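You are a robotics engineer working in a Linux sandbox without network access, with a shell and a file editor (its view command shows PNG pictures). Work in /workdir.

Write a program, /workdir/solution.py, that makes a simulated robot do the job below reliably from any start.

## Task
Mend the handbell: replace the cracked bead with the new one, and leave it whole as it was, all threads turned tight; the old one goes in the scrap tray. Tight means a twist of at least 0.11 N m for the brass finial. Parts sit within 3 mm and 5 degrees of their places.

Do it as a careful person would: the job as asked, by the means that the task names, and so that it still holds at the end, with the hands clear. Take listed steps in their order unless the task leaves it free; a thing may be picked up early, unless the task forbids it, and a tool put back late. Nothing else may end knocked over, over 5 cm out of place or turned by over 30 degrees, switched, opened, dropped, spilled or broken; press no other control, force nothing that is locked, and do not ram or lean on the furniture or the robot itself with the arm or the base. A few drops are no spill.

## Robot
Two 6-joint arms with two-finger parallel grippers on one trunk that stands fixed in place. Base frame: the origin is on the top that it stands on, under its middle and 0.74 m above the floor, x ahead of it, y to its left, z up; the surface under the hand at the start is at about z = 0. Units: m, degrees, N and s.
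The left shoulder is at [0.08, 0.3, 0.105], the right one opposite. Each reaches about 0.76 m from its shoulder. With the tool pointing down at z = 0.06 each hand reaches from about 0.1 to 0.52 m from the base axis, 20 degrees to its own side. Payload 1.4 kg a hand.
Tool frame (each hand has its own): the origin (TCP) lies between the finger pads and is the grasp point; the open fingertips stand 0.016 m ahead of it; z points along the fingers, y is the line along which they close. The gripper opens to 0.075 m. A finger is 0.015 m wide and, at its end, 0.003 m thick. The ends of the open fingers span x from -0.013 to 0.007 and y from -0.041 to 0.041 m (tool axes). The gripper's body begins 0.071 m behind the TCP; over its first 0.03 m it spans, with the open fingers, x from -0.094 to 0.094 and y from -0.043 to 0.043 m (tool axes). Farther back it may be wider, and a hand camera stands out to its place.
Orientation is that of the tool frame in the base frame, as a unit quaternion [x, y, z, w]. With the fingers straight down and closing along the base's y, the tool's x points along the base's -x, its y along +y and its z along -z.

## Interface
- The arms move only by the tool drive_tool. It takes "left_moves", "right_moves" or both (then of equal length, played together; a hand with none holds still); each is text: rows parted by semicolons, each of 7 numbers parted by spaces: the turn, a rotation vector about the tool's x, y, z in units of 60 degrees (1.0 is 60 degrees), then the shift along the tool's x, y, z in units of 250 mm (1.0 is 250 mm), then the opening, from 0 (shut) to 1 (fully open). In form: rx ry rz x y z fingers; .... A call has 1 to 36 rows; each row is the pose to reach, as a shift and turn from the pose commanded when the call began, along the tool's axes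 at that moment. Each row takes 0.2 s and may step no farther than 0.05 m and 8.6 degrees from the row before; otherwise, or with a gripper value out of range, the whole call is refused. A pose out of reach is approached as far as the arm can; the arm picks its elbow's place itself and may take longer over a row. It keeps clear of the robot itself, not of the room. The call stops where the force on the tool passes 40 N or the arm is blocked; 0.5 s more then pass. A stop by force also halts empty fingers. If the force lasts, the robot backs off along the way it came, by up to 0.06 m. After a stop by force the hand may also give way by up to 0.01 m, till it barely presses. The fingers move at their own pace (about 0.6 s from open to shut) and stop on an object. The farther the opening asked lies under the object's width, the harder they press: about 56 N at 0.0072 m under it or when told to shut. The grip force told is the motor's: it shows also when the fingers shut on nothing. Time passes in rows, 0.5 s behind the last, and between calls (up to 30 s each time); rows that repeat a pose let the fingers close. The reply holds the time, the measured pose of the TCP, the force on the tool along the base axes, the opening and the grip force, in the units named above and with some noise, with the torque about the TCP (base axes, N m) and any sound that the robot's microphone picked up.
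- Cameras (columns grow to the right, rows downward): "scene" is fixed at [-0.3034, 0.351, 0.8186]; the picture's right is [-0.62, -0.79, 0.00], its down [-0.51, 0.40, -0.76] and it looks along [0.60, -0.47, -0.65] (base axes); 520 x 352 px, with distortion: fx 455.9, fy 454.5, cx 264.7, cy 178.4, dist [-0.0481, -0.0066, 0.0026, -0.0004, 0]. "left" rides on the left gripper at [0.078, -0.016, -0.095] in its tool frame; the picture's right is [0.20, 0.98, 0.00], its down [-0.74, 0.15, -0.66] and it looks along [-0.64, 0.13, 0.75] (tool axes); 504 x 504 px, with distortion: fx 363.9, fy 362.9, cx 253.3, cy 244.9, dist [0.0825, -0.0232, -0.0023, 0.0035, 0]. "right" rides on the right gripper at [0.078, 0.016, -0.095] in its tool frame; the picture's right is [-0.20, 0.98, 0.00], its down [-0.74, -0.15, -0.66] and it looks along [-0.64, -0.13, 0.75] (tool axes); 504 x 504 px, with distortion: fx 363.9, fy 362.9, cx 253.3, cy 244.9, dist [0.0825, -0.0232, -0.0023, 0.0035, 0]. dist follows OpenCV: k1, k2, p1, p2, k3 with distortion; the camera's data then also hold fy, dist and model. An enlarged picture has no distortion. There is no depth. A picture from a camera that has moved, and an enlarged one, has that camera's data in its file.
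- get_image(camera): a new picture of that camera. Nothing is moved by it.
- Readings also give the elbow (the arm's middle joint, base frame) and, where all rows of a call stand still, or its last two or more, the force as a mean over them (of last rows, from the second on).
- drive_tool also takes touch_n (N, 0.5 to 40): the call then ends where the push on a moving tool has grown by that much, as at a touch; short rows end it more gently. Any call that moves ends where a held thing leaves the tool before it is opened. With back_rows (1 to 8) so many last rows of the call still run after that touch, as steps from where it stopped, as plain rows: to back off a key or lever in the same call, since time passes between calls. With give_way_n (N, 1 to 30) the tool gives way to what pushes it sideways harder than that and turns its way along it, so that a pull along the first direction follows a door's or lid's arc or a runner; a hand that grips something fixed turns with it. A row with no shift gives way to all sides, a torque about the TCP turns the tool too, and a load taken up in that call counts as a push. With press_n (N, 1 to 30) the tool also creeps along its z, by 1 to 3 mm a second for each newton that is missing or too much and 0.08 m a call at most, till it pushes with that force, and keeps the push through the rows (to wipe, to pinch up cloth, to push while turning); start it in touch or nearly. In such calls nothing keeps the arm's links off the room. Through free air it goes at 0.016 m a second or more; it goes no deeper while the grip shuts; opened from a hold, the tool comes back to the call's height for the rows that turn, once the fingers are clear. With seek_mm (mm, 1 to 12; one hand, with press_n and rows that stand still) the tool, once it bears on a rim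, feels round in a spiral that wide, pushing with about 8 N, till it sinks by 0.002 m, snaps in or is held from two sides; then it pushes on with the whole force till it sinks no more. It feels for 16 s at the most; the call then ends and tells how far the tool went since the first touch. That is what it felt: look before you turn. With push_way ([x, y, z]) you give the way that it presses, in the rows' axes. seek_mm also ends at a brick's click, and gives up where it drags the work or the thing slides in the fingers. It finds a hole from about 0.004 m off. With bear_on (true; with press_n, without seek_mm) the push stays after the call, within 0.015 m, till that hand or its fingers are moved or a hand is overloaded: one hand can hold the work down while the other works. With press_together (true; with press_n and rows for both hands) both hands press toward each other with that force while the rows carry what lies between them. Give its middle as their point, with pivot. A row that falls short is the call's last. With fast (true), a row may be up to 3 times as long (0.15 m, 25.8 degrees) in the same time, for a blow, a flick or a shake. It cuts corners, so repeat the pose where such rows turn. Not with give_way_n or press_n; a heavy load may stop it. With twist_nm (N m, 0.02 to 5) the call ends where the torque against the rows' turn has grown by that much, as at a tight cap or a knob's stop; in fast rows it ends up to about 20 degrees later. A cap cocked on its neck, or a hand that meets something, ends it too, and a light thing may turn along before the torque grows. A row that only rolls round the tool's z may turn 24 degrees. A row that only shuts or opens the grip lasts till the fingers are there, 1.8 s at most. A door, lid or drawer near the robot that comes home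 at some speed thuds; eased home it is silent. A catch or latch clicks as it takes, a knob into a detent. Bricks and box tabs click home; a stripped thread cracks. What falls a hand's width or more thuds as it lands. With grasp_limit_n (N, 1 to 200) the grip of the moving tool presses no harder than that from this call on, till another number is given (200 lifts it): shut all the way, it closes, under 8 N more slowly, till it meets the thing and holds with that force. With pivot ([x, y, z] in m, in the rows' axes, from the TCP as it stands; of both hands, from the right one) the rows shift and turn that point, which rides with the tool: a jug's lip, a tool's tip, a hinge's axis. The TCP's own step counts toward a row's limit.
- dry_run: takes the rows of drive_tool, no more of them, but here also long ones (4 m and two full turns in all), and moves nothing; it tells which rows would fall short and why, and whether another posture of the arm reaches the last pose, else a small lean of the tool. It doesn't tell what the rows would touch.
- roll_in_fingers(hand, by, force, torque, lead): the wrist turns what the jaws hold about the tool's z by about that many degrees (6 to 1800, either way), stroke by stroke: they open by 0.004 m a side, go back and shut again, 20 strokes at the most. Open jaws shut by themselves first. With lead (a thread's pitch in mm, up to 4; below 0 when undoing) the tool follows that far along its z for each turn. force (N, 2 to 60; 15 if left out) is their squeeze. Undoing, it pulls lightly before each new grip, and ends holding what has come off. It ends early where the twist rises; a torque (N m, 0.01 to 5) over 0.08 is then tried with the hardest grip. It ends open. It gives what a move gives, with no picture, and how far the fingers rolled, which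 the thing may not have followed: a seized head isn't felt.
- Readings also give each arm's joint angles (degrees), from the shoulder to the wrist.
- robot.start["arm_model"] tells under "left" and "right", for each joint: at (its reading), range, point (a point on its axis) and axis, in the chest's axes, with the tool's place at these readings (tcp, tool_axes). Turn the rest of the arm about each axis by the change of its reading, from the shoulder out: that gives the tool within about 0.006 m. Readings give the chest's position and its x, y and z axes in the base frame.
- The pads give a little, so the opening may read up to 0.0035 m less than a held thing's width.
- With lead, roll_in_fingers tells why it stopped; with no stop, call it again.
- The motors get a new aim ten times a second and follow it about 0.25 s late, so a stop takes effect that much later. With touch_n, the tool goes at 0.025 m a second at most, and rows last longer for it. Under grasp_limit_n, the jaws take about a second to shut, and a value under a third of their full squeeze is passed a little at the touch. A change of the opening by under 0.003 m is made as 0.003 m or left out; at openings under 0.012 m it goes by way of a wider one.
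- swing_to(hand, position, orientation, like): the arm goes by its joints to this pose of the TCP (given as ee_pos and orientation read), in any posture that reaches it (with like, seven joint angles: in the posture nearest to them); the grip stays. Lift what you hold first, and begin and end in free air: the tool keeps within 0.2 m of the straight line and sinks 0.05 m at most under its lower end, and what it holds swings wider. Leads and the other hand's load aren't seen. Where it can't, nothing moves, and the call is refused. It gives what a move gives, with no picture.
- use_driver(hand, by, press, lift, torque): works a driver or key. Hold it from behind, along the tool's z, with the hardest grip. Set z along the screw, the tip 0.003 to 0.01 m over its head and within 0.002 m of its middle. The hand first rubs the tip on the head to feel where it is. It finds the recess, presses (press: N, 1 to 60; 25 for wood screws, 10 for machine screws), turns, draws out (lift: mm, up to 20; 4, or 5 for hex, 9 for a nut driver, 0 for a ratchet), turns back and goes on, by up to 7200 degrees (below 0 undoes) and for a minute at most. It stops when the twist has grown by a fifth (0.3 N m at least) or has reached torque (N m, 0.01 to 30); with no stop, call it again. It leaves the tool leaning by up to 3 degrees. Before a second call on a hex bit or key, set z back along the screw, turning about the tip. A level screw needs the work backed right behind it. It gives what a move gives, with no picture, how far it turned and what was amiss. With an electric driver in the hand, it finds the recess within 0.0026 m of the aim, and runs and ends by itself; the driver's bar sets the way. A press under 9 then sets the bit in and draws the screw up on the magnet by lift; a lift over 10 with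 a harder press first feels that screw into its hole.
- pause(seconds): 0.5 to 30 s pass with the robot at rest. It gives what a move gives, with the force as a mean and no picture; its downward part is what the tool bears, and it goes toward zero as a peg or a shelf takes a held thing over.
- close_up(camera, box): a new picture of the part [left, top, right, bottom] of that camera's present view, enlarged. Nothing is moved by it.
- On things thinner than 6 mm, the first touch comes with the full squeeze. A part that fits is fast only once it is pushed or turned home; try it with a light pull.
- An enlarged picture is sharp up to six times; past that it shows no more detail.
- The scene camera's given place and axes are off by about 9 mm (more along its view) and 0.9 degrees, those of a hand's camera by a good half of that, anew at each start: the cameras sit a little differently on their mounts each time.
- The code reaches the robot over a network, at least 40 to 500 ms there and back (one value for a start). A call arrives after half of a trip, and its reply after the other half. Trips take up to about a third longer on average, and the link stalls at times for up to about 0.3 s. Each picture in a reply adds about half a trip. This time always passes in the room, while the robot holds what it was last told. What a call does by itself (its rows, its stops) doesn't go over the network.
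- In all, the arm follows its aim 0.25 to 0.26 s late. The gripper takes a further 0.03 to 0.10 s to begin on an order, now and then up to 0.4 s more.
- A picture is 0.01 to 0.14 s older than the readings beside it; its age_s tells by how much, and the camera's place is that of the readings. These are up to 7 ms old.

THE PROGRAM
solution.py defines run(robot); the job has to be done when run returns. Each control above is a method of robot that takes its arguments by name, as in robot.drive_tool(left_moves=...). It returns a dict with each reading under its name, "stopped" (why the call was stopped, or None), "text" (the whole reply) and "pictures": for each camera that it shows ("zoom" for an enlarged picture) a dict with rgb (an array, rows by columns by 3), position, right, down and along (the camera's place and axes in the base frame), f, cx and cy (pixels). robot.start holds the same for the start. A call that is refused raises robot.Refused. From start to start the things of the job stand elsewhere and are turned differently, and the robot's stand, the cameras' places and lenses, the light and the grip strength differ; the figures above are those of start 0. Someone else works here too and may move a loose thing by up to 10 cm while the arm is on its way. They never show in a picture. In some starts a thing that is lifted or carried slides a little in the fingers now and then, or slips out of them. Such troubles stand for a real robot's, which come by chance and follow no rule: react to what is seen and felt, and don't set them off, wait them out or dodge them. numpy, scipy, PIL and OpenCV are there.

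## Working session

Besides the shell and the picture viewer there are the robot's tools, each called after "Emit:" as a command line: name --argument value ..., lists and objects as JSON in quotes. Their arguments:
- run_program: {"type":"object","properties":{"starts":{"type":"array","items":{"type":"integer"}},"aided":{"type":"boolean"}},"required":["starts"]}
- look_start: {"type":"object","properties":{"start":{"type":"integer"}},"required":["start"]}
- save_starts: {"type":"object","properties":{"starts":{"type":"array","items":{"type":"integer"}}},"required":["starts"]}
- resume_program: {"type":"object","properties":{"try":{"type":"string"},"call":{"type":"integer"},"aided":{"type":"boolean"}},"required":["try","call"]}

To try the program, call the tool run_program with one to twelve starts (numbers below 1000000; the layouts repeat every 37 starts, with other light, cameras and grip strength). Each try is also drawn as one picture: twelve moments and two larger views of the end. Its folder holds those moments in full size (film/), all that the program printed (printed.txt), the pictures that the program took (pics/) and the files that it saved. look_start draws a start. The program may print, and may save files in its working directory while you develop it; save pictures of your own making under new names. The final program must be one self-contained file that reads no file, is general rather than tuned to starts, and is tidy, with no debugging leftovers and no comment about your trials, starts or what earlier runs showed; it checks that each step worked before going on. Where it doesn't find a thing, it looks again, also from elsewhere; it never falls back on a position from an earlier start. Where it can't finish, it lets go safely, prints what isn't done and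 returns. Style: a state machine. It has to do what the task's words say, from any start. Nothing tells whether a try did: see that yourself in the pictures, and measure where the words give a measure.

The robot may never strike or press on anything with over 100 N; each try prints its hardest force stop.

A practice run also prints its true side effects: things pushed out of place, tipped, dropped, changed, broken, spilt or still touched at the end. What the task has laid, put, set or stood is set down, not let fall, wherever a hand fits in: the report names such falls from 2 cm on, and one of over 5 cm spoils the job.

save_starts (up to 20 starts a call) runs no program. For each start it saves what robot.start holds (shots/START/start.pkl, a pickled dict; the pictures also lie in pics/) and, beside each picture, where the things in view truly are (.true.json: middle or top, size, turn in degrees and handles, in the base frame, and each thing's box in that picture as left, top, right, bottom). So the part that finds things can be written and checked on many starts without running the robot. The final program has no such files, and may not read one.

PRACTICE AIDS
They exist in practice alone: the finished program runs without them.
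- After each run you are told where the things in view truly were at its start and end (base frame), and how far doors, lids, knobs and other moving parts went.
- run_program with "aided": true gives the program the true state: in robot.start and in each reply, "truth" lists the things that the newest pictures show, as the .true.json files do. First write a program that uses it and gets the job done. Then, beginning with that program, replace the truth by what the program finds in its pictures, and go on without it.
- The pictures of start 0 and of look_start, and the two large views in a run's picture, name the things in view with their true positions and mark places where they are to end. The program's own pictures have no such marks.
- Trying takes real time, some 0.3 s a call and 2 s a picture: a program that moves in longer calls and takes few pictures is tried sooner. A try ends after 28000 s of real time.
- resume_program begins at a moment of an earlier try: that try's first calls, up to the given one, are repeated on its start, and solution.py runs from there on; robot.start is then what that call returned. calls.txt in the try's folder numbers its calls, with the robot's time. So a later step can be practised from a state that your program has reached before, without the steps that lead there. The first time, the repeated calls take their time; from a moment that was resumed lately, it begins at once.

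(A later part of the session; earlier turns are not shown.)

```bash
cd /workdir && ls && wc -l src/*.py && cat src/e_job.py
```

```text
base.py
dev.py
e1.py
e10.py
e11.py
e12.py
e2.py
e3.py
e4.py
e5.py
e6.py
e7.py
e8.py
e9.py
ed.py
help0.py
kin.py
lay.py
lg.sh
lib.py
mk.py
mont.py
pics
rect.py
runs
shots
solution.py
src
src_024
src_034
start0
survey.py
t1.py
t2.py
t3.py
t4.py
t5.py
t6.py
t7.py
t8.py
t9.py
u1.py
u10.py
u11.py
u12.py
u2.py
u3.py
u4.py
u5.py
u6.py
u7.py
u8.py
u9.py
v
vis0.py
x0.py
x1.py
x2.py
x3.py
x4.py
x5.py
x6.py
  101 src/a_geom.py
  329 src/b_vision.py
  248 src/c_arm.py
  113 src/d_room.py
  718 src/e_job.py
 1509 total


# ---------------------------------------------------------------- the job

THREAD_PITCH, THREAD_TURNS = 0.8 * MM, 6
GRIP_FORCE, FULL_GRIP = 25, 200

# In N m beyond the twist that is felt while the finial runs free: it begins to bear, it is tight, it is well tight.
BEARING, TIGHT, WELL_TIGHT = 0.05, 0.135, 0.19
TURNING_PITCH = 10 * DEG  # puts the wrist right above the finial, so that a press does not tip the bell
PLAY = 0.014  # by how much the open fingers are wider than a part
OVER_ROD = TIP + 0.015
MOST_STEPS, MOST_TROUBLES, MOST_IN_A_ROW, MOST_STROKES = 150, 30, 8, 45

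# Yaw and pitch in degrees, and how far back from the bell and how high the tool stands, in mm.
CALIBRATION_VIEWS = [(0, 15, 60, 210), (45, 15, 50, 210), (70, 15, 110, 110), (75, 10, 30, 200), (25, 28, 100, 235),
                     (-25, 5, 60, 170), (-70, 15, 110, 110), (-75, 10, 30, 200), (-45, 15, 50, 210), (0, 20, 20, 200)]


class Part:
    """A loose part. It is gripped by its middle, some way ahead of the tool's origin."""

    def __init__(self, name, outline, colour, ahead, pitch=PITCH):
        self.name, self.outline, self.colour, self.ahead, self.pitch = name, outline, colour, ahead * MM, pitch
        self.height, self.width = outline[-1, 1], 2 * outline[:, 0].max()
        self.place = self.last_seen = None
        self.false_leads = []

    def shape(self, height=0.0):
        return self.outline + [0, height], self.colour

    def grasp(self, foot, R):
        return foot + self.height / 2 * UP - self.ahead * R[:, 2], R


def box(foot, radius, low, high):
    return foot + np.array([(x, y, z) for x in (-radius, radius) for y in (-radius, radius) for z in (low, high)])


def prior(across_table, height):
    return np.diag([across_table, across_table, height]) ** 2


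# How far a guess may be off, as a covariance of its place and a spread of its tilt.
ON_TABLE, ANYHOW = (prior(0.03, 0.7 * MM), 0.15 * DEG), (prior(0.03, 0.03), 5 * DEG)


class Job:
    """The state machine. Each state does one step and returns the next state, or None to have it chosen."""

    def __init__(self, robot):
        self.robot = robot
        self.arms = [Arm(robot, "right"), Arm(robot, "left")]
        self.cast = colour_cast(robot.start["pictures"]["scene"])
        self.overview = View(robot.start["pictures"]["scene"], self.cast)
        self.cracked, self.new = Part("cracked bead", BALL, "purple", 11), Part("new bead", BALL, "purple", 10)
        self.finial = Part("finial", KNOB, "gold", 7, TURNING_PITCH)
        upper = [Part("lower silver bead", FLUTED, "silver", 13.3), Part("green bead", BARREL, "green", 7),
                 Part("orange bead", FACETED, "orange", 11), Part("upper silver bead", FLUTED, "silver", 13.3), self.finial]
        self.stack, self.wanted = [self.cracked] + upper, [self.new] + upper
        self.bell = self.tray = self.held = self.grip = self.lost = None
        self.rise, self.free_twists = 0.0, [0.09]
        self.surveyed = self.scrapped = self.regrip = self.tight = self.done = False
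        self.troubles, self.in_a_row = 0, 0

    # What is where

    def seat(self, count=None):
        """The height at which a part sits on so many others."""
        return SHOULDER + sum(part.height for part in self.stack[:count])

    def top_foot(self):
        return self.bell + (self.seat(-1) + self.rise) * UP

    def bell_shapes(self):
        return [(BODY, "gold"), (ROD, "gold")] + [part.shape(self.seat(k) + self.rise * (part is self.finial))
                                                  for k, part in enumerate(self.stack)]

    def standing(self, without=None):
        return [part for part in self.wanted + [self.cracked] if part.place is not None and part is not without]

    def columns(self, without=None):
        """What stands on the table, as upright columns (x, y, radius, top)."""
        columns = [(*part.place[:2], part.width / 2, part.height) for part in self.standing(without)]
        if self.bell is not None:
            columns += [(*self.bell[:2], np.interp(z, BODY[1:-1, 1], BODY[1:-1, 0]), z + 0.004) for z in np.arange(0, 0.06, 0.004)]
            columns += [(*self.bell[:2], 0.003, TIP), (*self.bell[:2], 0.0135, self.seat() + self.rise)]
        if self.tray is not None and without is not self.cracked:
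            columns.append((*self.tray[:2], 0.066, 0.024))
        return columns

    def known_things(self, view, without):
        """Where a picture shows the things whose places are known."""
        mask = view.silhouette(self.bell_shapes(), self.bell, UP)
        for part in self.standing(without):
            mask |= view.silhouette([part.shape()], part.place, UP)
        margin = int(0.003 * view.f / norm(self.bell - view.pos)) + 1
        return cv2.dilate(mask, np.ones((2 * margin + 1,) * 2, "u1"))

    def carrying(self, foot, R):
        """The pose, turned about like R, that stands the held part upright with its foot at a point."""
        for _ in range(4):
            R = turn(np.cross(R @ self.grip[1], UP)) @ R
        return foot - R @ self.grip[0], R

    def held_pose(self):
        p, R = self.arm.pose
        return p + R @ self.grip[0], R @ self.grip[1]

    def hold(self, part, foot, axis):
        p, R = self.arm.pose
        self.held, self.grip = part, (R.T @ (foot - p), R.T @ axis)

    def hand_spheres(self, width):
        if self.held is None:
            return hull(width)
        return np.vstack([hull(width), [*self.grip[0] + self.held.height / 2 * self.grip[1], self.held.width / 2]])

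    # Moving

    def travel(self, p, R, opening=None):
        """Takes the lowest way to a pose that leaves room round the hand and what it holds."""
        arm, ways = self.arm, []
        spheres = self.hand_spheres(arm.width if opening is None else opening)
        if opening is not None and arm.width > opening + 0.005:
            arm.fingers(opening)
        for poses in routes(arm, (p, R)):
            gaps = clearance([arm.pose] + poses, spheres, self.columns(), max(p[0], arm.pose[0][0]))
            ways.append((min(gaps.min() + MM - min(ROOM_ENOUGH, gaps[0], max(gaps[-1], 0)), 0), poses))
        for lack, poses in sorted(ways, key=lambda way: -way[0]):
            if lack > -ROOM_ENOUGH * 0.6 and arm.can_follow(poses):
                return arm.follow(poses, opening)
        raise Trouble(f"the {arm.hand} arm finds no free way")

    def has_room(self, pose):
        return (clearance([pose], hull(self.arm.width), self.columns(), self.bell[0] + 0.02)[0] > ROOM_ENOUGH
                and self.arm.can_follow([pose]))

    def attitude_for(self, point, poses, pitches=(20,)):
        """The plainest attitude toward a point whose poses the arm can follow, or None."""
        for pitch in pitches:
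            for yaw in (0, -25, 25, -50, 50, -75, 75):
                R = facing(self.arm, point, yaw * DEG, pitch * DEG)
                if self.arm.can_follow(poses(R)):
                    return R
        return None

    def rest(self):
        self.travel(*post(self.arm, self.arm.side * 30 * DEG, 0.29))

    def stand_off(self, point):
        """Goes to where the hand's camera looks at a point from above all things."""
        out = point - self.arm.base
        self.travel(*post(self.arm, bearing(out), np.clip(norm(flat(out)) - 0.1, 0.15, 0.34)))

    # Looking

    def scene(self, points=None):
        """A picture from the fixed camera, enlarged to the points if any are given."""
        if points is None:
            view = View(self.robot.get_image(camera="scene")["pictures"]["scene"], self.cast)
        else:
            view = View(self.robot.close_up(camera="scene", box=self.overview.frame(points))["pictures"]["zoom"], self.cast)
        view.pos = self.overview.pos
        return view

    def surveys(self, near=None):
        """Pictures of the table from one place after another, beginning round a point if one is given."""
        if near is not None:
            self.rest()
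            yield self.scene(box(flat(near), 0.085, 0, 0))
            self.stand_off(near)
            yield self.arm.look()
        self.rest()
        yield self.scene()
        for azimuth in (10, 45, 80, -25):
            self.travel(*post(self.arm, -self.arm.side * azimuth * DEG, 0.16))
            yield self.arm.look()
            yield self.scene()

    def sight(self, shapes, place, extent, trust=ON_TABLE, part=None):
        """A sighting of upright shapes within some way of a place, or None."""
        view = self.arm.look(box(flat(place), extent + 0.015, 0, shapes[-1][0][-1, 1]))
        fingers = finger_mask(view, self.arm)
        for foot in candidates(view, shapes, place, extent, fingers | self.known_things(view, part) if part else fingers):
            sighting = fit(view, shapes, foot, UP, *trust, 6 * MM if shapes[0][1] in HUES else 3 * MM, fingers)
            if sighting and sighting.share > 0.55:
                return sighting
        return None

    def sight_bell(self, trust=ON_TABLE, reach=4 * MM):
        foot = self.bell
        view = self.arm.look(np.vstack([box(foot, 0.04, 0, 0.02), box(foot, 0.016, TIP, max(self.seat(), TIP) + 0.01)]))
        sighting = fit(view, self.bell_shapes(), foot, UP, *trust, reach, finger_mask(view, self.arm))
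        return sighting if sighting and sighting.share > 0.5 and sighting.matched > 30 else None

    def see_bell(self):
        """Brings the bell's place up to date."""
        before = self.bell = flat(self.bell)
        sighting = self.sight_bell() or self.sight(self.bell_shapes(), before, 0.12)
        self.bell = sighting and sighting.foot
        if sighting is None or norm(self.bell - before) > 0.012:
            raise Trouble("the bell is not where it was")

    def see_part(self, part):
        """Brings the place of a part on the table up to date."""
        before = flat(part.place)
        view = self.arm.look(box(before, 0.022, 0, part.height))
        sighting = fit(view, [part.shape()], before, UP, *ON_TABLE, 4 * MM, finger_mask(view, self.arm))
        if sighting is None or sighting.share < 0.6:
            sighting = self.sight([part.shape()], before, 0.03, part=part)
        if sighting is None:
            part.place = None
            part.false_leads.append(before)
            raise Trouble(f"the {part.name} is not where it was")
        part.place = part.last_seen = sighting.foot

    def see_held(self):
        """Brings up to date how the held part sits in the fingers."""
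        part, (foot, axis) = self.held, self.held_pose()
        if not self.holding():
            raise Trouble(f"the {part.name} is not in the fingers")
        view = self.arm.look(box(foot, 0.016, -0.004, part.height))
        sighting = fit(view, [part.shape()], foot, axis, prior(0.7 * MM, 1.5 * MM), 1.5 * DEG, 4 * MM, finger_mask(view, self.arm))
        if sighting and sighting.share > 0.45:
            self.hold(part, sighting.foot, sighting.axis)

    def holding(self):
        return self.held is not None and self.arm.opening == 0 and self.arm.width > 0.6 * self.held.width

    def sight_on_rod(self, part, view, count):
        """A sighting of a part that sits on so many others, or None."""
        foot = self.bell + (self.seat(count) + self.rise * (part is self.finial)) * UP
        sighting = fit(view, [part.shape()], foot, UP, prior(0.5 * MM, 3 * MM if part is self.finial else MM), 0.5 * DEG,
                       5 * MM if part is self.finial else 2 * MM, finger_mask(view, self.arm))
        return sighting if sighting and sighting.share > 0.55 else None

    def rod_views(self, low, high):
        """Enlarged pictures of the rod between two heights, from one side after another."""
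        for yaw in (0, 40, -40):
            R = facing(self.arm, self.bell, yaw * DEG)
            pose = self.bell + 0.205 * UP + 0.04 * unit(flat(R[:, 0])), R
            if self.has_room(pose):
                self.travel(*pose)
                self.see_bell()
                yield self.arm.look(box(self.bell, 0.018, low - 0.005, high + 0.005))

    def find_tray(self):
        for view in self.surveys():
            lead = tray_middle(view)
            if lead is not None:
                self.stand_off(lead)
                seen = tray_middle(self.arm.look())
                self.tray = lead if seen is None else seen
                return
        raise Trouble("the tray is nowhere to be seen")

    def find_part(self, part):
        """Looks for a part on the table, first round where it was last."""
        near = self.bell if part.last_seen is None else part.last_seen
        for count, view in enumerate(self.surveys(part.last_seen)):
            extent = 0.115 if count < 2 and part.last_seen is not None else 0.33
            leads = candidates(view, [part.shape()], near, extent, self.known_things(view, part))
            for lead in sorted(leads, key=lambda lead: norm(lead - near)):
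                if any(norm(lead - other) < 0.015 for other in part.false_leads) or not on_bench(lead):
                    continue
                if norm(lead - self.arm.base) > 0.19:
                    self.stand_off(lead)
                    sighting = self.sight([part.shape()], lead, 0.025, part=part)
                    if sighting is None:
                        continue
                    lead = sighting.foot
                part.place = flat(lead)
                return
        part.false_leads = []
        raise Trouble(f"the {part.name} is nowhere to be seen")

    # Steps that several states share

    def close_on(self, part, locate, R):
        """Centres the open fingers on a part, whose foot locate looks for, and grips it."""
        arm = self.arm
        for _ in range(3):
            foot = locate()
            p, R = part.grasp(foot, R)
            miss = arm.pose[0] - p
            if norm(miss) > 0.012:
                raise Trouble(f"the {part.name} is not between the fingers")
            if norm(flat(miss)) < 1.2 * MM and abs(miss[2]) < 1.5 * MM or norm(arm.go(p, R, free=False)) < MM:
                break
        arm.fingers(0.0, grasp_limit_n=FULL_GRIP if part is self.finial else GRIP_FORCE)
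        if abs(arm.width - part.width) > 3.5 * MM:
            arm.fingers(part.width + PLAY)
            raise Trouble(f"the fingers missed the {part.name}")
        p, R = arm.pose
        self.hold(part, foot - (foot + part.height / 2 * UP - p) @ R[:, 1] * R[:, 1], UP)
        self.regrip = False
< truncated lines 368-470 >
... poses = [part.grasp(part.place + height * UP, R) for height in (HOVER, 0)]
                    options.append((abs(yaw) / 90 + abs(pitch - part.pitch) / (8 * DEG) + abs(lean) / 5, poses))
        rated = []
        for cost, poses in options:
            gap = clearance(poses, spheres, columns, part.place[0]).min()
            if gap > MM and off_table(poses[-1], spheres):
                rated.append((cost + max(ROOM_ENOUGH - gap, 0) / (2 * MM), poses))
        for _, poses in sorted(rated, key=lambda option: option[0]):
            if arm.can_follow(poses):
                yield poses[0][1]

    def threading_attitude(self):
        """The attitude in which the held part can go down the rod, or None if it must be gripped anew."""
        def poses(R):
            return [self.carrying(self.bell + height * UP, R) for height in (OVER_ROD, self.seat())]

        if self.held is self.finial and norm(np.cross(self.grip[1], attitude(0, TURNING_PITCH)[2])) > 13 * DEG:
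            return None
        return self.attitude_for(self.bell, poses) if 3 * DEG < np.arctan2(-self.grip[1][0], -self.grip[1][2]) < 42 * DEG else None

    # States

    def retract(self):
        """Lifts both hands above all things and out of the fixed camera's view."""
        for arm in self.arms[::-1]:
            self.arm = arm
            arm.go(flat(arm.pose[0]) + (TRAVEL_HEIGHT + 0.01) * UP, facing(arm, arm.pose[0]))
            self.rest()

    def find_bell(self):
        for view in self.surveys():
            for lead in candidates(view, self.bell_shapes(), [0.27, 0.0], 0.45)[:2]:
                nearer = min(self.arms, key=lambda arm: norm(lead - arm.base) + 0.03 * arm.side)
                if nearer is not self.arm and not self.surveyed:
                    self.rest()
                    self.arm = nearer
                self.stand_off(lead)
                if self.held is None:
                    self.arm.note_fingertips(self.arm.look())
                    self.arm.learn()
                sighting = self.sight(self.bell_shapes(), lead, 0.1, ANYHOW)
                if sighting:
                    self.arm.note_bell(sighting, moved=True)
                    self.bell = self.arm.learn()
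                    return None if self.surveyed else self.calibrate
        raise Trouble("the bell is nowhere to be seen")

    def calibrate(self):
        """Looks at the bell from several sides, to learn where the hand and its camera truly are."""
        arm = self.arm
        for yaw, pitch, back, height in CALIBRATION_VIEWS:
            R = facing(arm, self.bell, yaw * DEG, pitch * DEG)
            poses = [(self.bell + MM * (height * UP + share * back * unit(flat(R[:, 0]))), R) for share in (1, 0.7, 0.4)]
            pose = next((pose for pose in poses if self.has_room(pose)), None)
            if pose is None:
                continue
            self.travel(*pose)
            sighting = self.sight_bell(ANYHOW, 8 * MM) or self.sight(self.bell_shapes(), self.bell, 0.12, ANYHOW)
            if sighting:
                arm.note_bell(sighting, moved=norm(flat(sighting.foot - self.bell)) > 0.025)
                arm.note_fingertips(arm.look(box(arm.pose[0] + 0.012 * R[:, 2], 0.035, 0, 0)))
                self.bell = arm.learn()
        if len(arm.sightings) < 4:
            self.bell = None
            raise Trouble("the bell cannot be seen well")

    def survey(self):
        """Sets the fixed camera right by the bell, and finds the tray and the new bead."""
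        self.rest()
        for lead in candidates(self.scene(), self.bell_shapes(), self.bell, 0.06)[:1]:
            self.overview.pos = self.overview.pos - (lead - flat(self.bell))
        self.find_tray()
        self.find_part(self.new)
        self.surveyed = True

    def unscrew(self):
        """Turns the finial until it comes off. The last strokes end where the hand can lift it."""
        low, high = self.stroke_range()
        undone, tried = self.rise / THREAD_PITCH, THREAD_TURNS - 0.25
        for _ in range(MOST_STROKES):
            end = high if undone + (high - low) / (2 * np.pi) < tried else min(high, 30 * DEG)
            self.grip_finial(low)
            self.screw(end - low)
            undone += (end - low) / (2 * np.pi)
            if undone > tried and self.comes_off():
                self.stack.pop()
                self.rise, self.tight = 0.0, False
                self.arm.go(*self.carrying(self.bell + OVER_ROD * UP, facing(self.arm, self.bell, end / 2)))
                return None
        raise Trouble("the finial does not come off")

    def take_off(self):
        """Lifts the top bead off the rod. For the lowest, the hand leans further, to keep off the rod's tip."""
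        arm, part = self.arm, self.stack[-1]
        feet = self.bell + OVER_ROD * UP, self.top_foot()
        R = self.attitude_for(self.bell, lambda R: [part.grasp(foot, R) for foot in feet],
                              (30, 34, 27) if len(self.stack) == 1 else (20, 15, 25))
        if R is None:
            raise Trouble(f"the {part.name} is out of reach")
        self.travel(*part.grasp(feet[0], R), part.width + PLAY + 0.004)
        arm.go(*part.grasp(self.locate_top(), R))
        self.close_on(part, self.locate_top, R)
        self.stack.pop()
        part.last_seen = self.bell
        arm.rise(OVER_ROD - self.seat(), step=0.012)

    def park(self):
        """Stands the held part on a free spot of the table."""
        arm, part = self.arm, self.held
        spot, R = next(self.free_spots(), (None, None))
        if spot is None:
            raise Trouble(f"there is no room for the {part.name}")
        self.travel(*self.carrying(spot + HOVER * UP, R))
        self.see_held()
        view = arm.look(box(spot, 0.04, 0, 0.02))
        for other in self.standing():
            for lead in candidates(view, [other.shape()], spot, 0.028, finger_mask(view, arm) | self.known_things(view, None)):
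                sighting = fit(view, [other.shape()], lead, UP, *ON_TABLE, 4 * MM, finger_mask(view, arm))
                if sighting and sighting.share > 0.6:
                    other.place = other.last_seen = sighting.foot
                    raise Trouble(f"the {other.name} is in the way")
        arm.go(*self.carrying(spot + 0.004 * UP, R), step=0.015)
        arm.go(*self.carrying(spot - 0.7 * MM * UP, R), step=0.002, free=False)
        part.place, part.last_seen, part.false_leads = spot, spot, []
        self.let_go(HOVER)
        self.see_part(part)

    def scrap(self):
        """Lays the cracked bead in the tray."""
        arm, part = self.arm, self.cracked
        self.stand_off(self.tray)
        self.tray = tray_middle(arm.look())
        if self.tray is None:
            self.find_tray()
        self.see_held()
        middle = self.grip[0] + part.height / 2 * self.grip[1]

        def poses(R):
            return [(self.tray + height * UP - R @ middle, R) for height in (0.06, 0.017)]

        R = self.attitude_for(self.tray, poses, (30, 40, 20, 50, 10, 0))
        if R is None:
            raise Trouble("the tray is out of reach")
        self.travel(*poses(R)[0])
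        view = arm.look()
        floor = view.pixel(self.tray + 0.004 * UP + 0.02 * np.array([heading(k * np.pi / 4) for k in range(8)]))
        if sample(view.colour("red"), floor).mean() < 0.7:
            raise Trouble("the tray is not where it was")
        arm.go(*poses(R)[1], step=0.008, free=False)
        part.last_seen = self.tray
        self.let_go(0.05)
        self.scrapped = True

    def fetch(self):
        """Takes the part that is needed next off the table."""
        arm, part = self.arm, self.wanted[len(self.stack)] if self.scrapped else self.cracked
        if part.place is None:
            self.find_part(part)
        for R in self.grasps(part):
            try:
                self.travel(*part.grasp(part.place + HOVER * UP, R), part.width + PLAY)
                break
            except Trouble:
                continue
        else:
            part.false_leads.append(part.place)
            part.place = None
            raise Trouble(f"the {part.name} is out of reach")

        def locate():
            self.see_part(part)
            return part.place

        before = part.place
        if norm(locate() - before) > 0.008:
            raise Trouble(f"the {part.name} is not where it was")
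        arm.follow([part.grasp(part.place + height * UP, R) for height in np.linspace(HOVER, 0, 5)], free=False)
        self.close_on(part, locate, R)
        part.place, part.false_leads = None, []
        arm.rise(HOVER, step=0.012)
        self.see_held()

    def thread(self):
        """Sets the held part on the rod's tip."""
        arm, part, R = self.arm, self.held, self.threading_attitude()
        if R is None or self.regrip:
            return self.park
        self.travel(*self.carrying(self.bell + OVER_ROD * UP, R))
        part.last_seen, outward = self.bell, unit(flat(R[:, 0]))
        depth = 0.003 if part is self.finial else 0.006
        for miss in (0, 2.2, -2.2, 4.4, -4.4):
            self.see_held()
            self.see_bell()
            tip = self.bell + TIP * UP + miss * MM * outward
            arm.settle(*self.carrying(tip + 0.004 * UP, R), 0.7 * MM, step=0.006)
            short = arm.go(*self.carrying(tip - depth * UP, R), step=0.003, free=False)[2]
            if short < 2 * MM and (self.start_thread() if part is self.finial else self.lead_down()):
                return None
            arm.go(*self.carrying(tip + 0.012 * UP, R), step=0.008)
        self.regrip = True
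        raise Trouble(f"the {part.name} does not go on the rod")

    def lead_down(self):
        """Leads the held bead down to its seat and leaves it there, if it is seen to be on the rod."""
        arm, part = self.arm, self.held
        p, R = self.carrying(flat(self.held_pose()[0]) + (self.seat() + MM) * UP, arm.pose[1])
        short = max((FINGER_ROOM - (p - self.bell - TIP * UP) @ R[:, 2]) / R[2, 2], 0)
        arm.go(p + short * UP, R, step=0.008, free=False)
        bell = self.sight_bell((prior(3 * MM, 2 * MM), 3 * DEG), 6 * MM)
        if bell is None or norm(np.cross(self.held_pose()[0] - bell.foot, bell.axis)) > 6 * MM:
            return False
        self.stack.append(part)
        self.let_go(OVER_ROD - self.seat(-1) - short)
        if not self.sight_on_rod(part, arm.look(box(self.top_foot(), 0.018, -0.005, 0.03)), -1):
            self.lost = part
            raise Trouble(f"the {part.name} is not seen on the rod")
        return True

    def start_thread(self):
        """Gives the finial its first turn, if it takes that easily."""
        arm, (p, R), centre = self.arm, self.arm.pose, self.held_pose()[0]
        angle = next((angle for angle in np.radians([-100, -70, -40]) if arm.can_follow(
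            [(centre + turn(k * UP) @ (p - centre), turn(k * UP) @ R) for k in (angle / 2, angle * 1.05)])), -20 * DEG)
        self.rise = THREAD_TURNS * THREAD_PITCH
        if self.screw(angle, feel=True):
            self.screw(turn_vector(R @ arm.pose[1].T)[2] + 20 * DEG)
            return False
        self.stack.append(self.finial)
        return True

    def tighten(self):
        """Screws the finial down until the twist is well over what is asked."""
        low, high = self.stroke_range()
        for _ in range(MOST_STROKES):
            self.grip_finial(high)
            if self.screw(low - high, feel=self.rise < 0.85 * THREAD_PITCH):
                self.tight = True
                self.let_go(0.035)
                return None
        raise Trouble("the finial does not get tight")

    def inspect(self):
        """Looks whether the finial is home and the cracked bead lies in the tray."""
        sightings = (self.sight_on_rod(self.finial, view, -1) for view in self.rod_views(TIP - 0.01, TIP + 0.02))
        sighting = next(filter(None, sightings), None)
        if sighting is None:
            self.lost = self.finial
            raise Trouble("the finial is not seen on the rod")
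        self.rise = max(sighting.foot[2] - self.bell[2] - self.seat(-1), 0)
        if self.rise > 1.2 * MM:
            return self.unscrew
        self.done = True

    def recover(self):
        """Gets the hand free after a step that failed, and sees where the part in hand has got to."""
        arm = self.arm
        if self.held and (self.held in self.stack or not self.holding()):
            self.lost, self.held = self.held, None
        if self.held is None and arm.opening < 0.03:
            arm.fingers(0.042)
        by_rod = self.bell is not None and norm(flat(arm.pose[0] - self.bell)) < 0.045
        lift = (OVER_ROD + 0.025 if by_rod else HOVER + 0.02) - arm.pose[0][2]
        if lift > 0.004:
            arm.follow(self.way_up(lift))
        if self.lost and self.bell is not None:
            self.take_stock(self.lost)
            self.lost = None

    def take_stock(self, part):
        """Sees whether a part that has left the fingers is on the rod."""
        if part in self.stack:
            self.stack.remove(part)
        views = self.rod_views(self.seat(), self.seat() + part.height)
        if any(self.sight_on_rod(part, view, None) for view in views):
            self.stack.append(part)
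            part.place = None
        elif part is self.finial:
            self.rise, self.tight = 0.0, False

    def choose(self):
        """The state that comes next, by how things stand."""
        if self.done:
            return None
        if self.bell is None:
            return self.find_bell
        if not self.surveyed:
            return self.survey if len(self.arm.sightings) > 3 else self.calibrate
        if self.held is self.cracked:
            return self.scrap
        if self.held and self.held not in self.stack:
            return self.thread if self.scrapped and self.held is self.wanted[len(self.stack)] else self.park
        if self.cracked in self.stack:
            return self.unscrew if self.stack[-1] is self.finial else self.take_off
        if self.stack != self.wanted or not self.scrapped:
            return self.fetch
        return self.inspect if self.tight else self.tighten

    def run(self, state):
        for _ in range(MOST_STEPS):
            if state is None:
                break
            progress = len(self.stack), self.scrapped, self.surveyed
            try:
                state = state() or self.choose()
            except (Trouble, self.robot.Refused) as trouble:
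                self.troubles, self.in_a_row = self.troubles + 1, self.in_a_row + 1
                if self.troubles > MOST_TROUBLES or self.in_a_row > MOST_IN_A_ROW:
                    print(f"Giving up: {trouble}.")
                    break
                state = self.recover
            if progress != (len(self.stack), self.scrapped, self.surveyed):
                self.in_a_row = 0
        self.rest()


def run(robot):
    job = Job(robot)
    job.run(job.retract)
```

```bash
cd /workdir && cat src/c_arm.py && cat dev.py && cat mk.py
```

```text
# ---------------------------------------------------------------- the arms

class Trouble(Exception):
    """A step did not work."""


FULL_OPENING = 0.075
FRICTION_LAG = np.array([0.07, 0.1, 0.1, 0.43, 0.42, 0.45]) * DEG
FINGER_POINT = np.array([0.006, 0.0012, 0.0155])
GIVE = 0.3 * MM  # per newton
PRESS = 14  # N

# What the readings miss: six joint offsets, three sags per N m, the camera's shift and its turn.
USUAL_ERRORS = np.r_[np.zeros(6), np.array([0.1, 0.3, 0.6]) * DEG, np.zeros(6)]
ERROR_RANGE = np.r_[np.array([1.2, 1.5, 2, 3, 2, 3, 0.15, 0.25, 0.5]) * DEG, [7 * MM] * 3, [0.45 * DEG] * 3]


def between(start, end, step, angle):
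    """Poses along the straight way from one pose to another, without the first."""
    spin = turn_vector(end[1] @ start[1].T)
    count = int(np.ceil(max(norm(end[0] - start[0]) / step, norm(spin) / angle, 1)))
    return [(start[0] + (end[0] - start[0]) * k, turn(spin * k) @ start[1]) for k in np.arange(1, count + 1) / count]


class Arm:
    """One arm with its camera. It learns from pictures what its readings miss, and takes true poses."""

    def __init__(self, robot, hand):
        self.robot, self.hand = robot, hand
        self.chain = Chain(robot.start, hand)
        self.base, self.side = self.chain.base, 1 if hand == "left" else -1
        self.errors = USUAL_ERRORS.copy()
        self.fingertips, self.sightings = [], []
        self.read(robot.start)
        picture = robot.start["pictures"][hand]
        position, axes = camera_pose(picture)
        p, R = self.reading
        self.mount = R.T @ (position - p), R.T @ axes
        self.cast = colour_cast(picture)
        self.lens = View(picture, self.cast)
        self.aim, self.aim_known = self.reading, False
        self.opening = FULL_OPENING

    # Readings and true poses

    def read(self, reply):
        def value(name):
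            return np.array(reply[f"{self.hand}_{name}"])

        self.reading = value("ee_pos"), Rotation.from_quat(value("orientation")).as_matrix()
        self.joints = self.chain.inverse(*self.reading, np.radians(value("joint angles"))[Chain.JOINTS])[0]
        self.width, self.force, self.torque = float(value("grip_width")), value("ft_force"), value("wrist_torque")

    def offsets(self, q):
        return self.errors[:6] + np.r_[0, self.errors[6:9] * self.chain.weight_torques(q)[1:4], 0, 0]

    @property
    def true_joints(self):
        return self.joints + self.offsets(self.joints)

    @property
    def pose(self):
        return self.chain.forward(self.true_joints)[:2]

    def camera(self, joints):
        p, R = self.chain.forward(joints + self.offsets(joints))[:2]
        return p + R @ (self.mount[0] + self.errors[9:12]), R @ turn(self.errors[12:]) @ self.mount[1]

    def solve(self, p, R, q=None, margin=2 * DEG):
        """The true joint angles for a pose, or None if it is out of reach."""
        if q is None:
            q = self.chain.home.copy()
            q[0] = bearing(p - self.base)
        q, met = self.chain.inverse(p, R, q)
        read = q - self.errors[:6]
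        return q if met and (read > self.chain.limits[:, 0] + margin).all() and (read < self.chain.limits[:, 1] - margin).all() else None

    def reaches(self, poses):
        q = None
        for pose in poses:
            q = self.solve(*pose, q, 0.5 * DEG)
            if q is None:
                return False
        return True

    # Moving

    def step_to(self, p, R, q):
        """The true joint angles for a pose near q. The wrist's joints stick, so they are spared tiny turns."""
        wanted = self.chain.inverse(p, R, q)[0]
        wanted[3:] = np.where(np.abs(wanted - q)[3:] < 0.3 * DEG, q[3:], wanted[3:])
        at, _, points, axes = self.chain.forward(wanted)
        wanted[:3] += np.linalg.lstsq(np.cross(axes, at - points)[:3].T, p - at, rcond=0.05)[0]
        return wanted

    def rows(self, poses, openings):
        """The rows that lead through true poses, the pose that the last aims at and the true pose to come of it."""
        q, rows = self.true_joints, []
        lag = np.clip(self.chain.inverse(*self.aim, self.joints)[0] - self.joints, -FRICTION_LAG, FRICTION_LAG)
        for (p, R), opening in zip(poses, openings):
            wanted = self.step_to(p, R, q)
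            lag, q = np.clip(lag + 6 * (wanted - q), -FRICTION_LAG, FRICTION_LAG), wanted
            aim = self.chain.forward(q - self.offsets(q - self.offsets(q)) + lag)[:2]
            numbers = [*turn_vector(self.aim[1].T @ aim[1]) / (60 * DEG), *self.aim[1].T @ (aim[0] - self.aim[0]) / 0.25,
                       min(opening / FULL_OPENING, 1)]
            rows.append(" ".join(f"{number:.5f}" for number in numbers))
        return ";".join(rows), aim, self.chain.forward(q)[:2]

    def can_follow(self, poses):
        if not self.reaches(poses):
            return False
        poses = poses[::-1][::len(poses) // 36 + 1][::-1]
        rows = self.rows(poses, [max(self.opening, self.width)] * len(poses))[0]
        return "every row is in reach" in self.robot.dry_run(**{self.hand + "_moves": rows})

    def drive(self, poses, opening=None, **options):
        """Leads the tool through poses; returns why it stopped early, or None, and the pose that it should have."""
        openings = np.broadcast_to(self.opening if opening is None else opening, len(poses))
        for first in range(0, len(poses), 36):
            part = slice(first, first + 36)
            rows, aim, planned = self.rows(poses[part], openings[part])
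            reply = self.robot.drive_tool(**{self.hand + "_moves": rows}, **options)
            self.read(reply)
            self.aim, self.opening = aim, openings[part][-1]
            if reply["stopped"] or "out of reach" in reply["text"]:
                self.aim, self.aim_known = self.reading, False
                break
        return reply["stopped"], planned

    def follow(self, poses, opening=None, free=True):
        """Follows poses to their end; returns how far the tool ends from the last. Free: nothing is touched."""
        stopped, (p, R) = self.drive(poses + poses[-1:], opening)
        if stopped:
            raise Trouble(f"the {self.hand} arm was stopped ({stopped})")
        at, axes = self.pose
        if norm(at - p) > (0.007 if free and self.aim_known else 0.02):
            self.aim, self.aim_known = self.reading, False
            raise Trouble(f"the {self.hand} arm fell short")
        if free:
            trust = 0.35 if self.aim_known else 1.0
            self.aim = self.aim[0] + trust * (at - p), turn(trust * turn_vector(axes @ R.T)) @ self.aim[1]
            self.aim_known = True
        return at - poses[-1][0]

    def go(self, p, R, opening=None, step=0.02, free=True):
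        return self.follow(between(self.pose, (p, R), step, 6 * DEG), opening, free)

    def rise(self, height, opening=None, step=0.015):
        p, R = self.pose
        return self.go(p + height * UP, R, opening, step)

    def settle(self, p, R, within, step=0.02):
        """Goes to a pose in free air and corrects until it is that close."""
        for _ in range(3):
            if norm(flat(self.go(p, R, step=step))) < within:
                break

    def press_and_turn(self, centre, angle, next_step):
        """Presses down and turns the tool about the upright through a centre; returns the turn made and the twists felt.

        From the twists so far, next_step tells how far to go on. It ends early if the hand slides down or strays.
        """
        (p, R), done, twists = self.pose, 0.0, []
        while (end := min(done + next_step(twists), abs(angle))) > done:
            angles = np.r_[[] if done else [0, 0], np.linspace(done, end, int((end - done) / (7.1 * DEG)) + 2)] * np.sign(angle)
            stopped, planned = self.drive([(centre + turn(k * UP) @ (p - centre), turn(k * UP) @ R) for k in angles],
                                          press_n=PRESS, push_way=(-UP @ self.aim[1]).tolist())
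            astray = self.pose[0] - planned[0]
            if stopped or norm(flat(astray)) > 0.012 or astray[2] < -0.006:
                break
            done, twists = end, twists + [-np.sign(angle) * self.torque[2]]
        if not stopped:
            self.aim, self.aim_known = (flat(self.aim[0]) + (self.reading[0][2] - GIVE * PRESS) * UP, self.aim[1]), False
        return turn_vector(self.pose[1] @ R.T)[2], twists

    def fingers(self, opening, rows=3, **options):
        """Moves the fingers alone."""
        self.opening = opening
        row = f"0 0 0 0 0 0 {min(opening / FULL_OPENING, 1):.4f}"
        self.read(self.robot.drive_tool(**{self.hand + "_moves": ";".join([row] * rows)}, **options))

    # Looking

    def look(self, points=None):
        """A picture from the hand, enlarged to the points if any are given."""
        if points is None:
            picture = self.robot.get_image(camera=self.hand)["pictures"][self.hand]
        else:
            self.lens.pos, self.lens.R = self.camera(self.joints)
            picture = self.robot.close_up(camera=self.hand, box=self.lens.frame(points))["pictures"]["zoom"]
        view = View(picture, self.cast)
        view.joints, (view.pos, view.R) = self.joints, self.camera(self.joints)
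        return view

    # Learning

    def note_fingertips(self, view):
        """Keeps the directions in which a picture shows the points of the open fingers."""
        p, R = self.pose
        points = [FINGER_POINT * [1, side, 1] + [0, side * self.width / 2, 0] for side in (-1, 1)]
        pixels = [find_fingertip(view, p + R @ point, R[:, 1]) for point in points]
        if all(pixel is not None for pixel in pixels):
            rays = view.ray(np.array(pixels)) @ R
            lengths, miss = np.linalg.lstsq(np.c_[-rays[0], rays[1]], points[1] - points[0], rcond=None)[:2]
            if miss[0] < (1.5 * MM) ** 2:
                self.fingertips.append((points, (np.array(pixels) - view.centre) / view.f))

    def note_bell(self, sighting, moved):
        """Keeps a sighting of the bell; those with the same stand saw it in the same place."""
        view, stand = sighting.view, self.sightings[-1][-1] + moved if self.sightings else 0
        covariance = sighting.covariance + spread(view.pos, sighting.foot, 0.6 * MM, 0.15 * DEG)
        self.sightings.append((view.joints, view.R.T @ (sighting.foot - view.pos), view.R.T @ sighting.axis,
                               np.linalg.inv(np.linalg.cholesky(covariance)), stand))

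    def fingertip_misses(self, errors):
        points, slopes = (np.median(column, axis=0) for column in zip(*self.fingertips))
        d = (points - self.mount[0] - errors[9:12]) @ turn(errors[12:]) @ self.mount[1]
        return (d[:, :2] - slopes * d[:, 2:]).ravel() / (0.15 * MM)

    def learn(self, rounds=3):
        """Fits the errors so that the bell is always seen upright on the table; returns its last place."""
        stands = sorted({sighting[-1] for sighting in self.sightings})
        places, size = {}, len(self.errors)
        for _ in range(rounds):
            blocks = [np.c_[np.diag(1 / ERROR_RANGE), np.zeros((size, 2 * len(stands))), (self.errors - USUAL_ERRORS) / ERROR_RANGE]]
            if self.fingertips:
                misses = self.fingertip_misses(self.errors)
                J = np.array([(self.fingertip_misses(self.errors + 1e-6 * e) - misses) / 1e-6 for e in np.eye(size)]).T
                blocks.append(np.c_[J, np.zeros((4, 2 * len(stands))), misses])
            for joints, foot, axis, whiten, stand in self.sightings:
                position, axes = self.camera(joints)
                foot, axis = position + axes @ foot, axes @ axis
                _, R, points, hinges = self.chain.forward(joints + self.offsets(joints))
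                by_joint = np.c_[np.cross(hinges, foot - points), np.cross(hinges, axis)[:, :2]]
                J = np.zeros((size + 2 * len(stands), 5))
                J[:6], J[6:9] = by_joint, by_joint[1:4] * self.chain.weight_torques(joints)[1:4, None]
                J[9:12, :3], J[12:15] = R.T, np.c_[np.cross(R.T, foot - position), np.cross(R.T, axis)[:, :2]]
                J[size + 2 * stands.index(stand):][:2, :2] = -np.eye(2)
                block = whiten @ np.c_[J.T, np.r_[foot - places.setdefault(stand, flat(foot)), axis[:2]]]
                blocks.append(block / (1 + (norm(block[:, -1]) / 6) ** 2) ** 0.25)
            system = np.vstack(blocks)
            change = -np.linalg.lstsq(system[:, :-1], system[:, -1], rcond=None)[0]
            self.errors = self.errors + change[:size]
            for stand, shift in zip(stands, change[size:].reshape(-1, 2)):
                places[stand] = places[stand] + flat(shift)
        return places[stands[-1]] if stands else None


# ======================= development hooks (never part of the final program)
import pickle, io, time, traceback, os
np.set_printoptions(precision=1, suppress=True, linewidth=200)
class Spy:
    def __init__(s, robot, n=0):
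        s.r, s.start, s.n, s.truth, s.t, s.last = robot, robot.start, n, {}, 0, None
        s.Refused = robot.Refused; s.note(robot.start); s.pics = 0
    def note(s, r):
        for t in r.get('truth') or []:
            n = t['name']
            if n == 'silver fluted bead' or n == 'leaflet':
                continue
            s.truth[n] = t
        if r.get('truth'): s.silver = [t for t in r['truth'] if t['name'] == 'silver fluted bead']
        s.t = r.get('time_s', s.t)
    def __getattr__(s, name):
        def call(**k):
            r = getattr(s.r, name)(**k); s.n += 1; s.note(r); s.last = r
            if name == 'drive_tool':
                h = 'left' if 'left_moves' in k else 'right'
                snd = [l for l in r['text'].split('\n') if 'sound' in l or 'hear' in l]
                o = {a: b for a, b in k.items() if 'moves' not in a and a != 'push_way'}
                L(f"  #{s.n} drive {h[0]} {k[h+'_moves'].count(';')+1} {o or ''} p{np.array(r[h+'_ee_pos'])*1000} w{r[h+'_grip_width']*1000:.1f} F{np.array(r[h+'_ft_force'])} Tz{r[h+'_wrist_torque'][2]:.2f} {r['stopped'] or ''} {snd or ''}", {a: b for a, b in r.items() if not a.startswith(('left_', 'right_', 'chest')) and 'joints allow' not in a and a not in ('time_s', 'pictures', 'truth', 'text', 'stopped', 'taken')} or '')
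            if name == 'dry_run' and 'every row is in reach' not in r:
                L(f"  #{s.n} dry", [str(b)[:110] for a, b in r.items() if 'short' in a])
            return r
        return call
LOG = None; SPY = None; JOB = None; FITS = []
def L(*a):
    print(*a, file=LOG); LOG.flush()
def tru(name):
    t = SPY.truth.get(name)
    return None if t is None else np.array(t.get('centre', t.get('top'))) * 1000
NAMES = {'cracked bead': 'cracked bead', 'new bead': 'new bead', 'finial': 'brass finial', 'green bead': 'green barrel bead', 'orange bead': 'orange faceted bead'}
def true_part(part, near):
    ts = [SPY.truth.get(NAMES[part.name])] if part.name in NAMES else getattr(SPY, 'silver', [])
    ts = [t for t in ts if t]
    if not ts: return ''
    c = (near + part.height / 2 * UP); t = min(ts, key=lambda t: norm(t['centre'] - c))
    return f"err{(c - t['centre']) * 1000} tilt {t['tilt']} yaw {t['yaw']}"
_fit = fit
def fit(view, shapes, foot, axis, shift, tilt, reach, hidden):
    s = _fit(view, shapes, foot, axis, shift, tilt, reach, hidden)
    L(f"  #{SPY.n} fit {shapes[-1][1]}x{len(shapes)} ", None if s is None else f"d{(s.foot - foot) * 1000} axis{s.axis[:2] / DEG} n{s.matched} share {s.share:.2f}")
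    if SAVE:
        im = np.clip(view.rgb[..., ::-1], 0, 255).astype('u1').copy()
        f, a = (foot, axis) if s is None else (s.foot, s.axis)
        for o, c in shapes:
            for u in view.pixel(contour(o, f, a, view.pos, 0.001)[0]):
                if view.holds(u): cv2.circle(im, (int(round(u[0])), int(round(u[1]))), 1, (0, 0, 255) if s is None else (0, 255, 0), -1)
        if hidden is not None: cv2.drawContours(im, cv2.findContours(hidden, cv2.RETR_LIST, cv2.CHAIN_APPROX_NONE)[0], -1, (255, 128, 0), 1)
        cv2.imwrite(f'fit_{SPY.n:04d}.jpg', im); cv2.imwrite(f'raw_{SPY.n:04d}.png', np.clip(view.rgb[..., ::-1] * 0.85, 0, 255).astype('u1'))
        FITS.append(dict(args=(foot, axis, shift, tilt, reach), mask=cv2.imencode('.png', hidden)[1], hand=JOB.arm.hand, cast=JOB.arm.cast, file=SPY.n, n=SPY.n, joints=view.joints, f=view.f, centre=view.centre, pos=view.pos, R=view.R, shapes=shapes, foot=f, axis=a, ok=s is not None, truth=dict(SPY.truth), state=STATE, w=JOB.arm.width, pose=JOB.arm.pose, cov=None if s is None else s.covariance))
    return s
def after(name, f):
    g = getattr(Job, name)
    def w(self, *a, **k):
        r = g(self, *a, **k); f(self, r, *a); return r
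    w.__name__ = name; setattr(Job, name, w)
def bell_note(j):
    t = SPY.truth.get('brass bell'); f = SPY.truth.get('brass finial')
    return f"{j.bell * 1000}" + (f" err{j.bell * 1000 + [0, 0, 77] - tru('brass bell')} tilt {t['tilt']} yaw {t['yaw']}" if t else '') + (f" finial z {f['centre'][2]} yaw {f['yaw']}" if f else '')
after('see_bell', lambda j, r, *a: L('   bell', bell_note(j)))
after('see_part', lambda j, r, p, *a: L('   part', p.name, p.place * 1000, true_part(p, p.place)))
after('see_held', lambda j, r, *a: L('   held', j.held.name, j.grip[0] * 1000, j.grip[1] / DEG, true_part(j.held, j.held_pose()[0])))
after('calibrate', lambda j, r: L('   errors', j.arm.errors[:9] / DEG, j.arm.errors[9:12] * 1000, j.arm.errors[12:] / DEG, len(j.arm.sightings), len(j.arm.fingertips), bell_note(j)))
after('inspect', lambda j, r: print('rise %.2f' % (j.rise * 1000), 'troubles', j.troubles))
_pt = Arm.press_and_turn
def press_and_turn(s, centre, angle, next_step):
    r = _pt(s, centre, angle, next_step); L('   twists', round(r[0] / DEG), round(float(np.median(JOB.free_twists)), 3), [round(float(t), 2) for t in r[1]], 'grip', SPY.last[s.hand + '_grasp_force'])
    if next_step(r[1]) == 0: print('tight', round(float(np.median(JOB.free_twists)), 2), [round(float(t), 2) for t in r[1][-8:]], 'grip', SPY.last[s.hand + '_grasp_force'])
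    return r
Arm.press_and_turn = press_and_turn
after('comes_off', lambda j, r: L('   comes off', r, bell_note(j)))
after('survey', lambda j, r: L('   tray', j.tray * 1000, tru('scrap tray'), 'bead', j.new.place * 1000, tru('new bead')))
class P(pickle.Pickler):
    def persistent_id(s, o):
        if o is SPY: return 'robot'
        if isinstance(o, View): o.colours = {}
        if isinstance(o, type) and globals().get(o.__name__) is o and o.__name__ in ('Job', 'Arm', 'Chain', 'Part', 'View', 'Sighting'): return o.__name__
class U(pickle.Unpickler):
    def persistent_load(s, i): return SPY if i == 'robot' else globals()[i]
class Stop(BaseException): pass
STATE = ''; COUNT = {}
def staged(name):
    g = getattr(Job, name)
    def w(self, *a):
        global STATE
        if a: return g(self, *a)
        STATE = name; COUNT[name] = COUNT.get(name, 0) + 1
        with open(f'ck_{SPY.n:04d}_{name}.pkl', 'wb') as f: P(f).dump(self)
        L(f'== #{SPY.n} {name} t={SPY.t:.0f} held={self.held and self.held.name} stack={len(self.stack)}')
        if UNTIL in (name, f'{name}{COUNT[name]}'): raise Stop
        try: return g(self)
        except (Trouble, SPY.Refused) as t:
            L('!! trouble', t); print(f'#{SPY.n} {name}: {str(t)[:90]}'); raise
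    w.__name__ = name; setattr(Job, name, w)
for _n in STATES:
    if hasattr(Job, _n): staged(_n)
def run(robot):
    global LOG, SPY, JOB
    LOG = open('log.txt', 'w'); t0 = time.process_time()
    SPY = Spy(robot, int(os.path.basename(RESUME)[3:7]) if RESUME else 0)
    JOB = U(open(RESUME, 'rb')).load() if RESUME else Job(SPY)
    try:
        if EXTRA: exec(open(EXTRA).read(), globals())
        else: JOB.run(getattr(JOB, os.path.basename(RESUME)[8:-4]) if RESUME else JOB.retract)
    except Stop: pass
    except Trouble: L(traceback.format_exc())
    except Exception: L(traceback.format_exc()); print(traceback.format_exc()[-500:])
    pickle.dump(FITS, open('fits.pkl', 'wb'))
    print(f'calls {SPY.n} t {SPY.t:.0f} cpu {time.process_time() - t0:.0f} last {STATE}')
import sys,glob
a=dict(x.split('=') for x in sys.argv[1:] if '=' in x)
s=''.join(open(f).read() for f in sorted(glob.glob('/workdir/src/*.py')))
if 'final' not in sys.argv:
    r=a.get('resume','')
    if r:
        d,n=r.split(':'); r=glob.glob(f'/workdir/runs/{d}*/ck_{int(n):04d}_*')[0]; print(r)
    s+=f"\nRESUME={r!r}; UNTIL={a.get('until','')!r}; SAVE={a.get('save','1')}; EXTRA={a.get('extra','') and '/workdir/'+a['extra']!r}\n"
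    s+="STATES='retract find_bell calibrate survey unscrew take_off park scrap fetch thread tighten inspect recover relay pick_up upright'.split()\n"+open('/workdir/dev.py').read()
open('/workdir/solution.py','w').write(s); compile(s,'s','exec')
```

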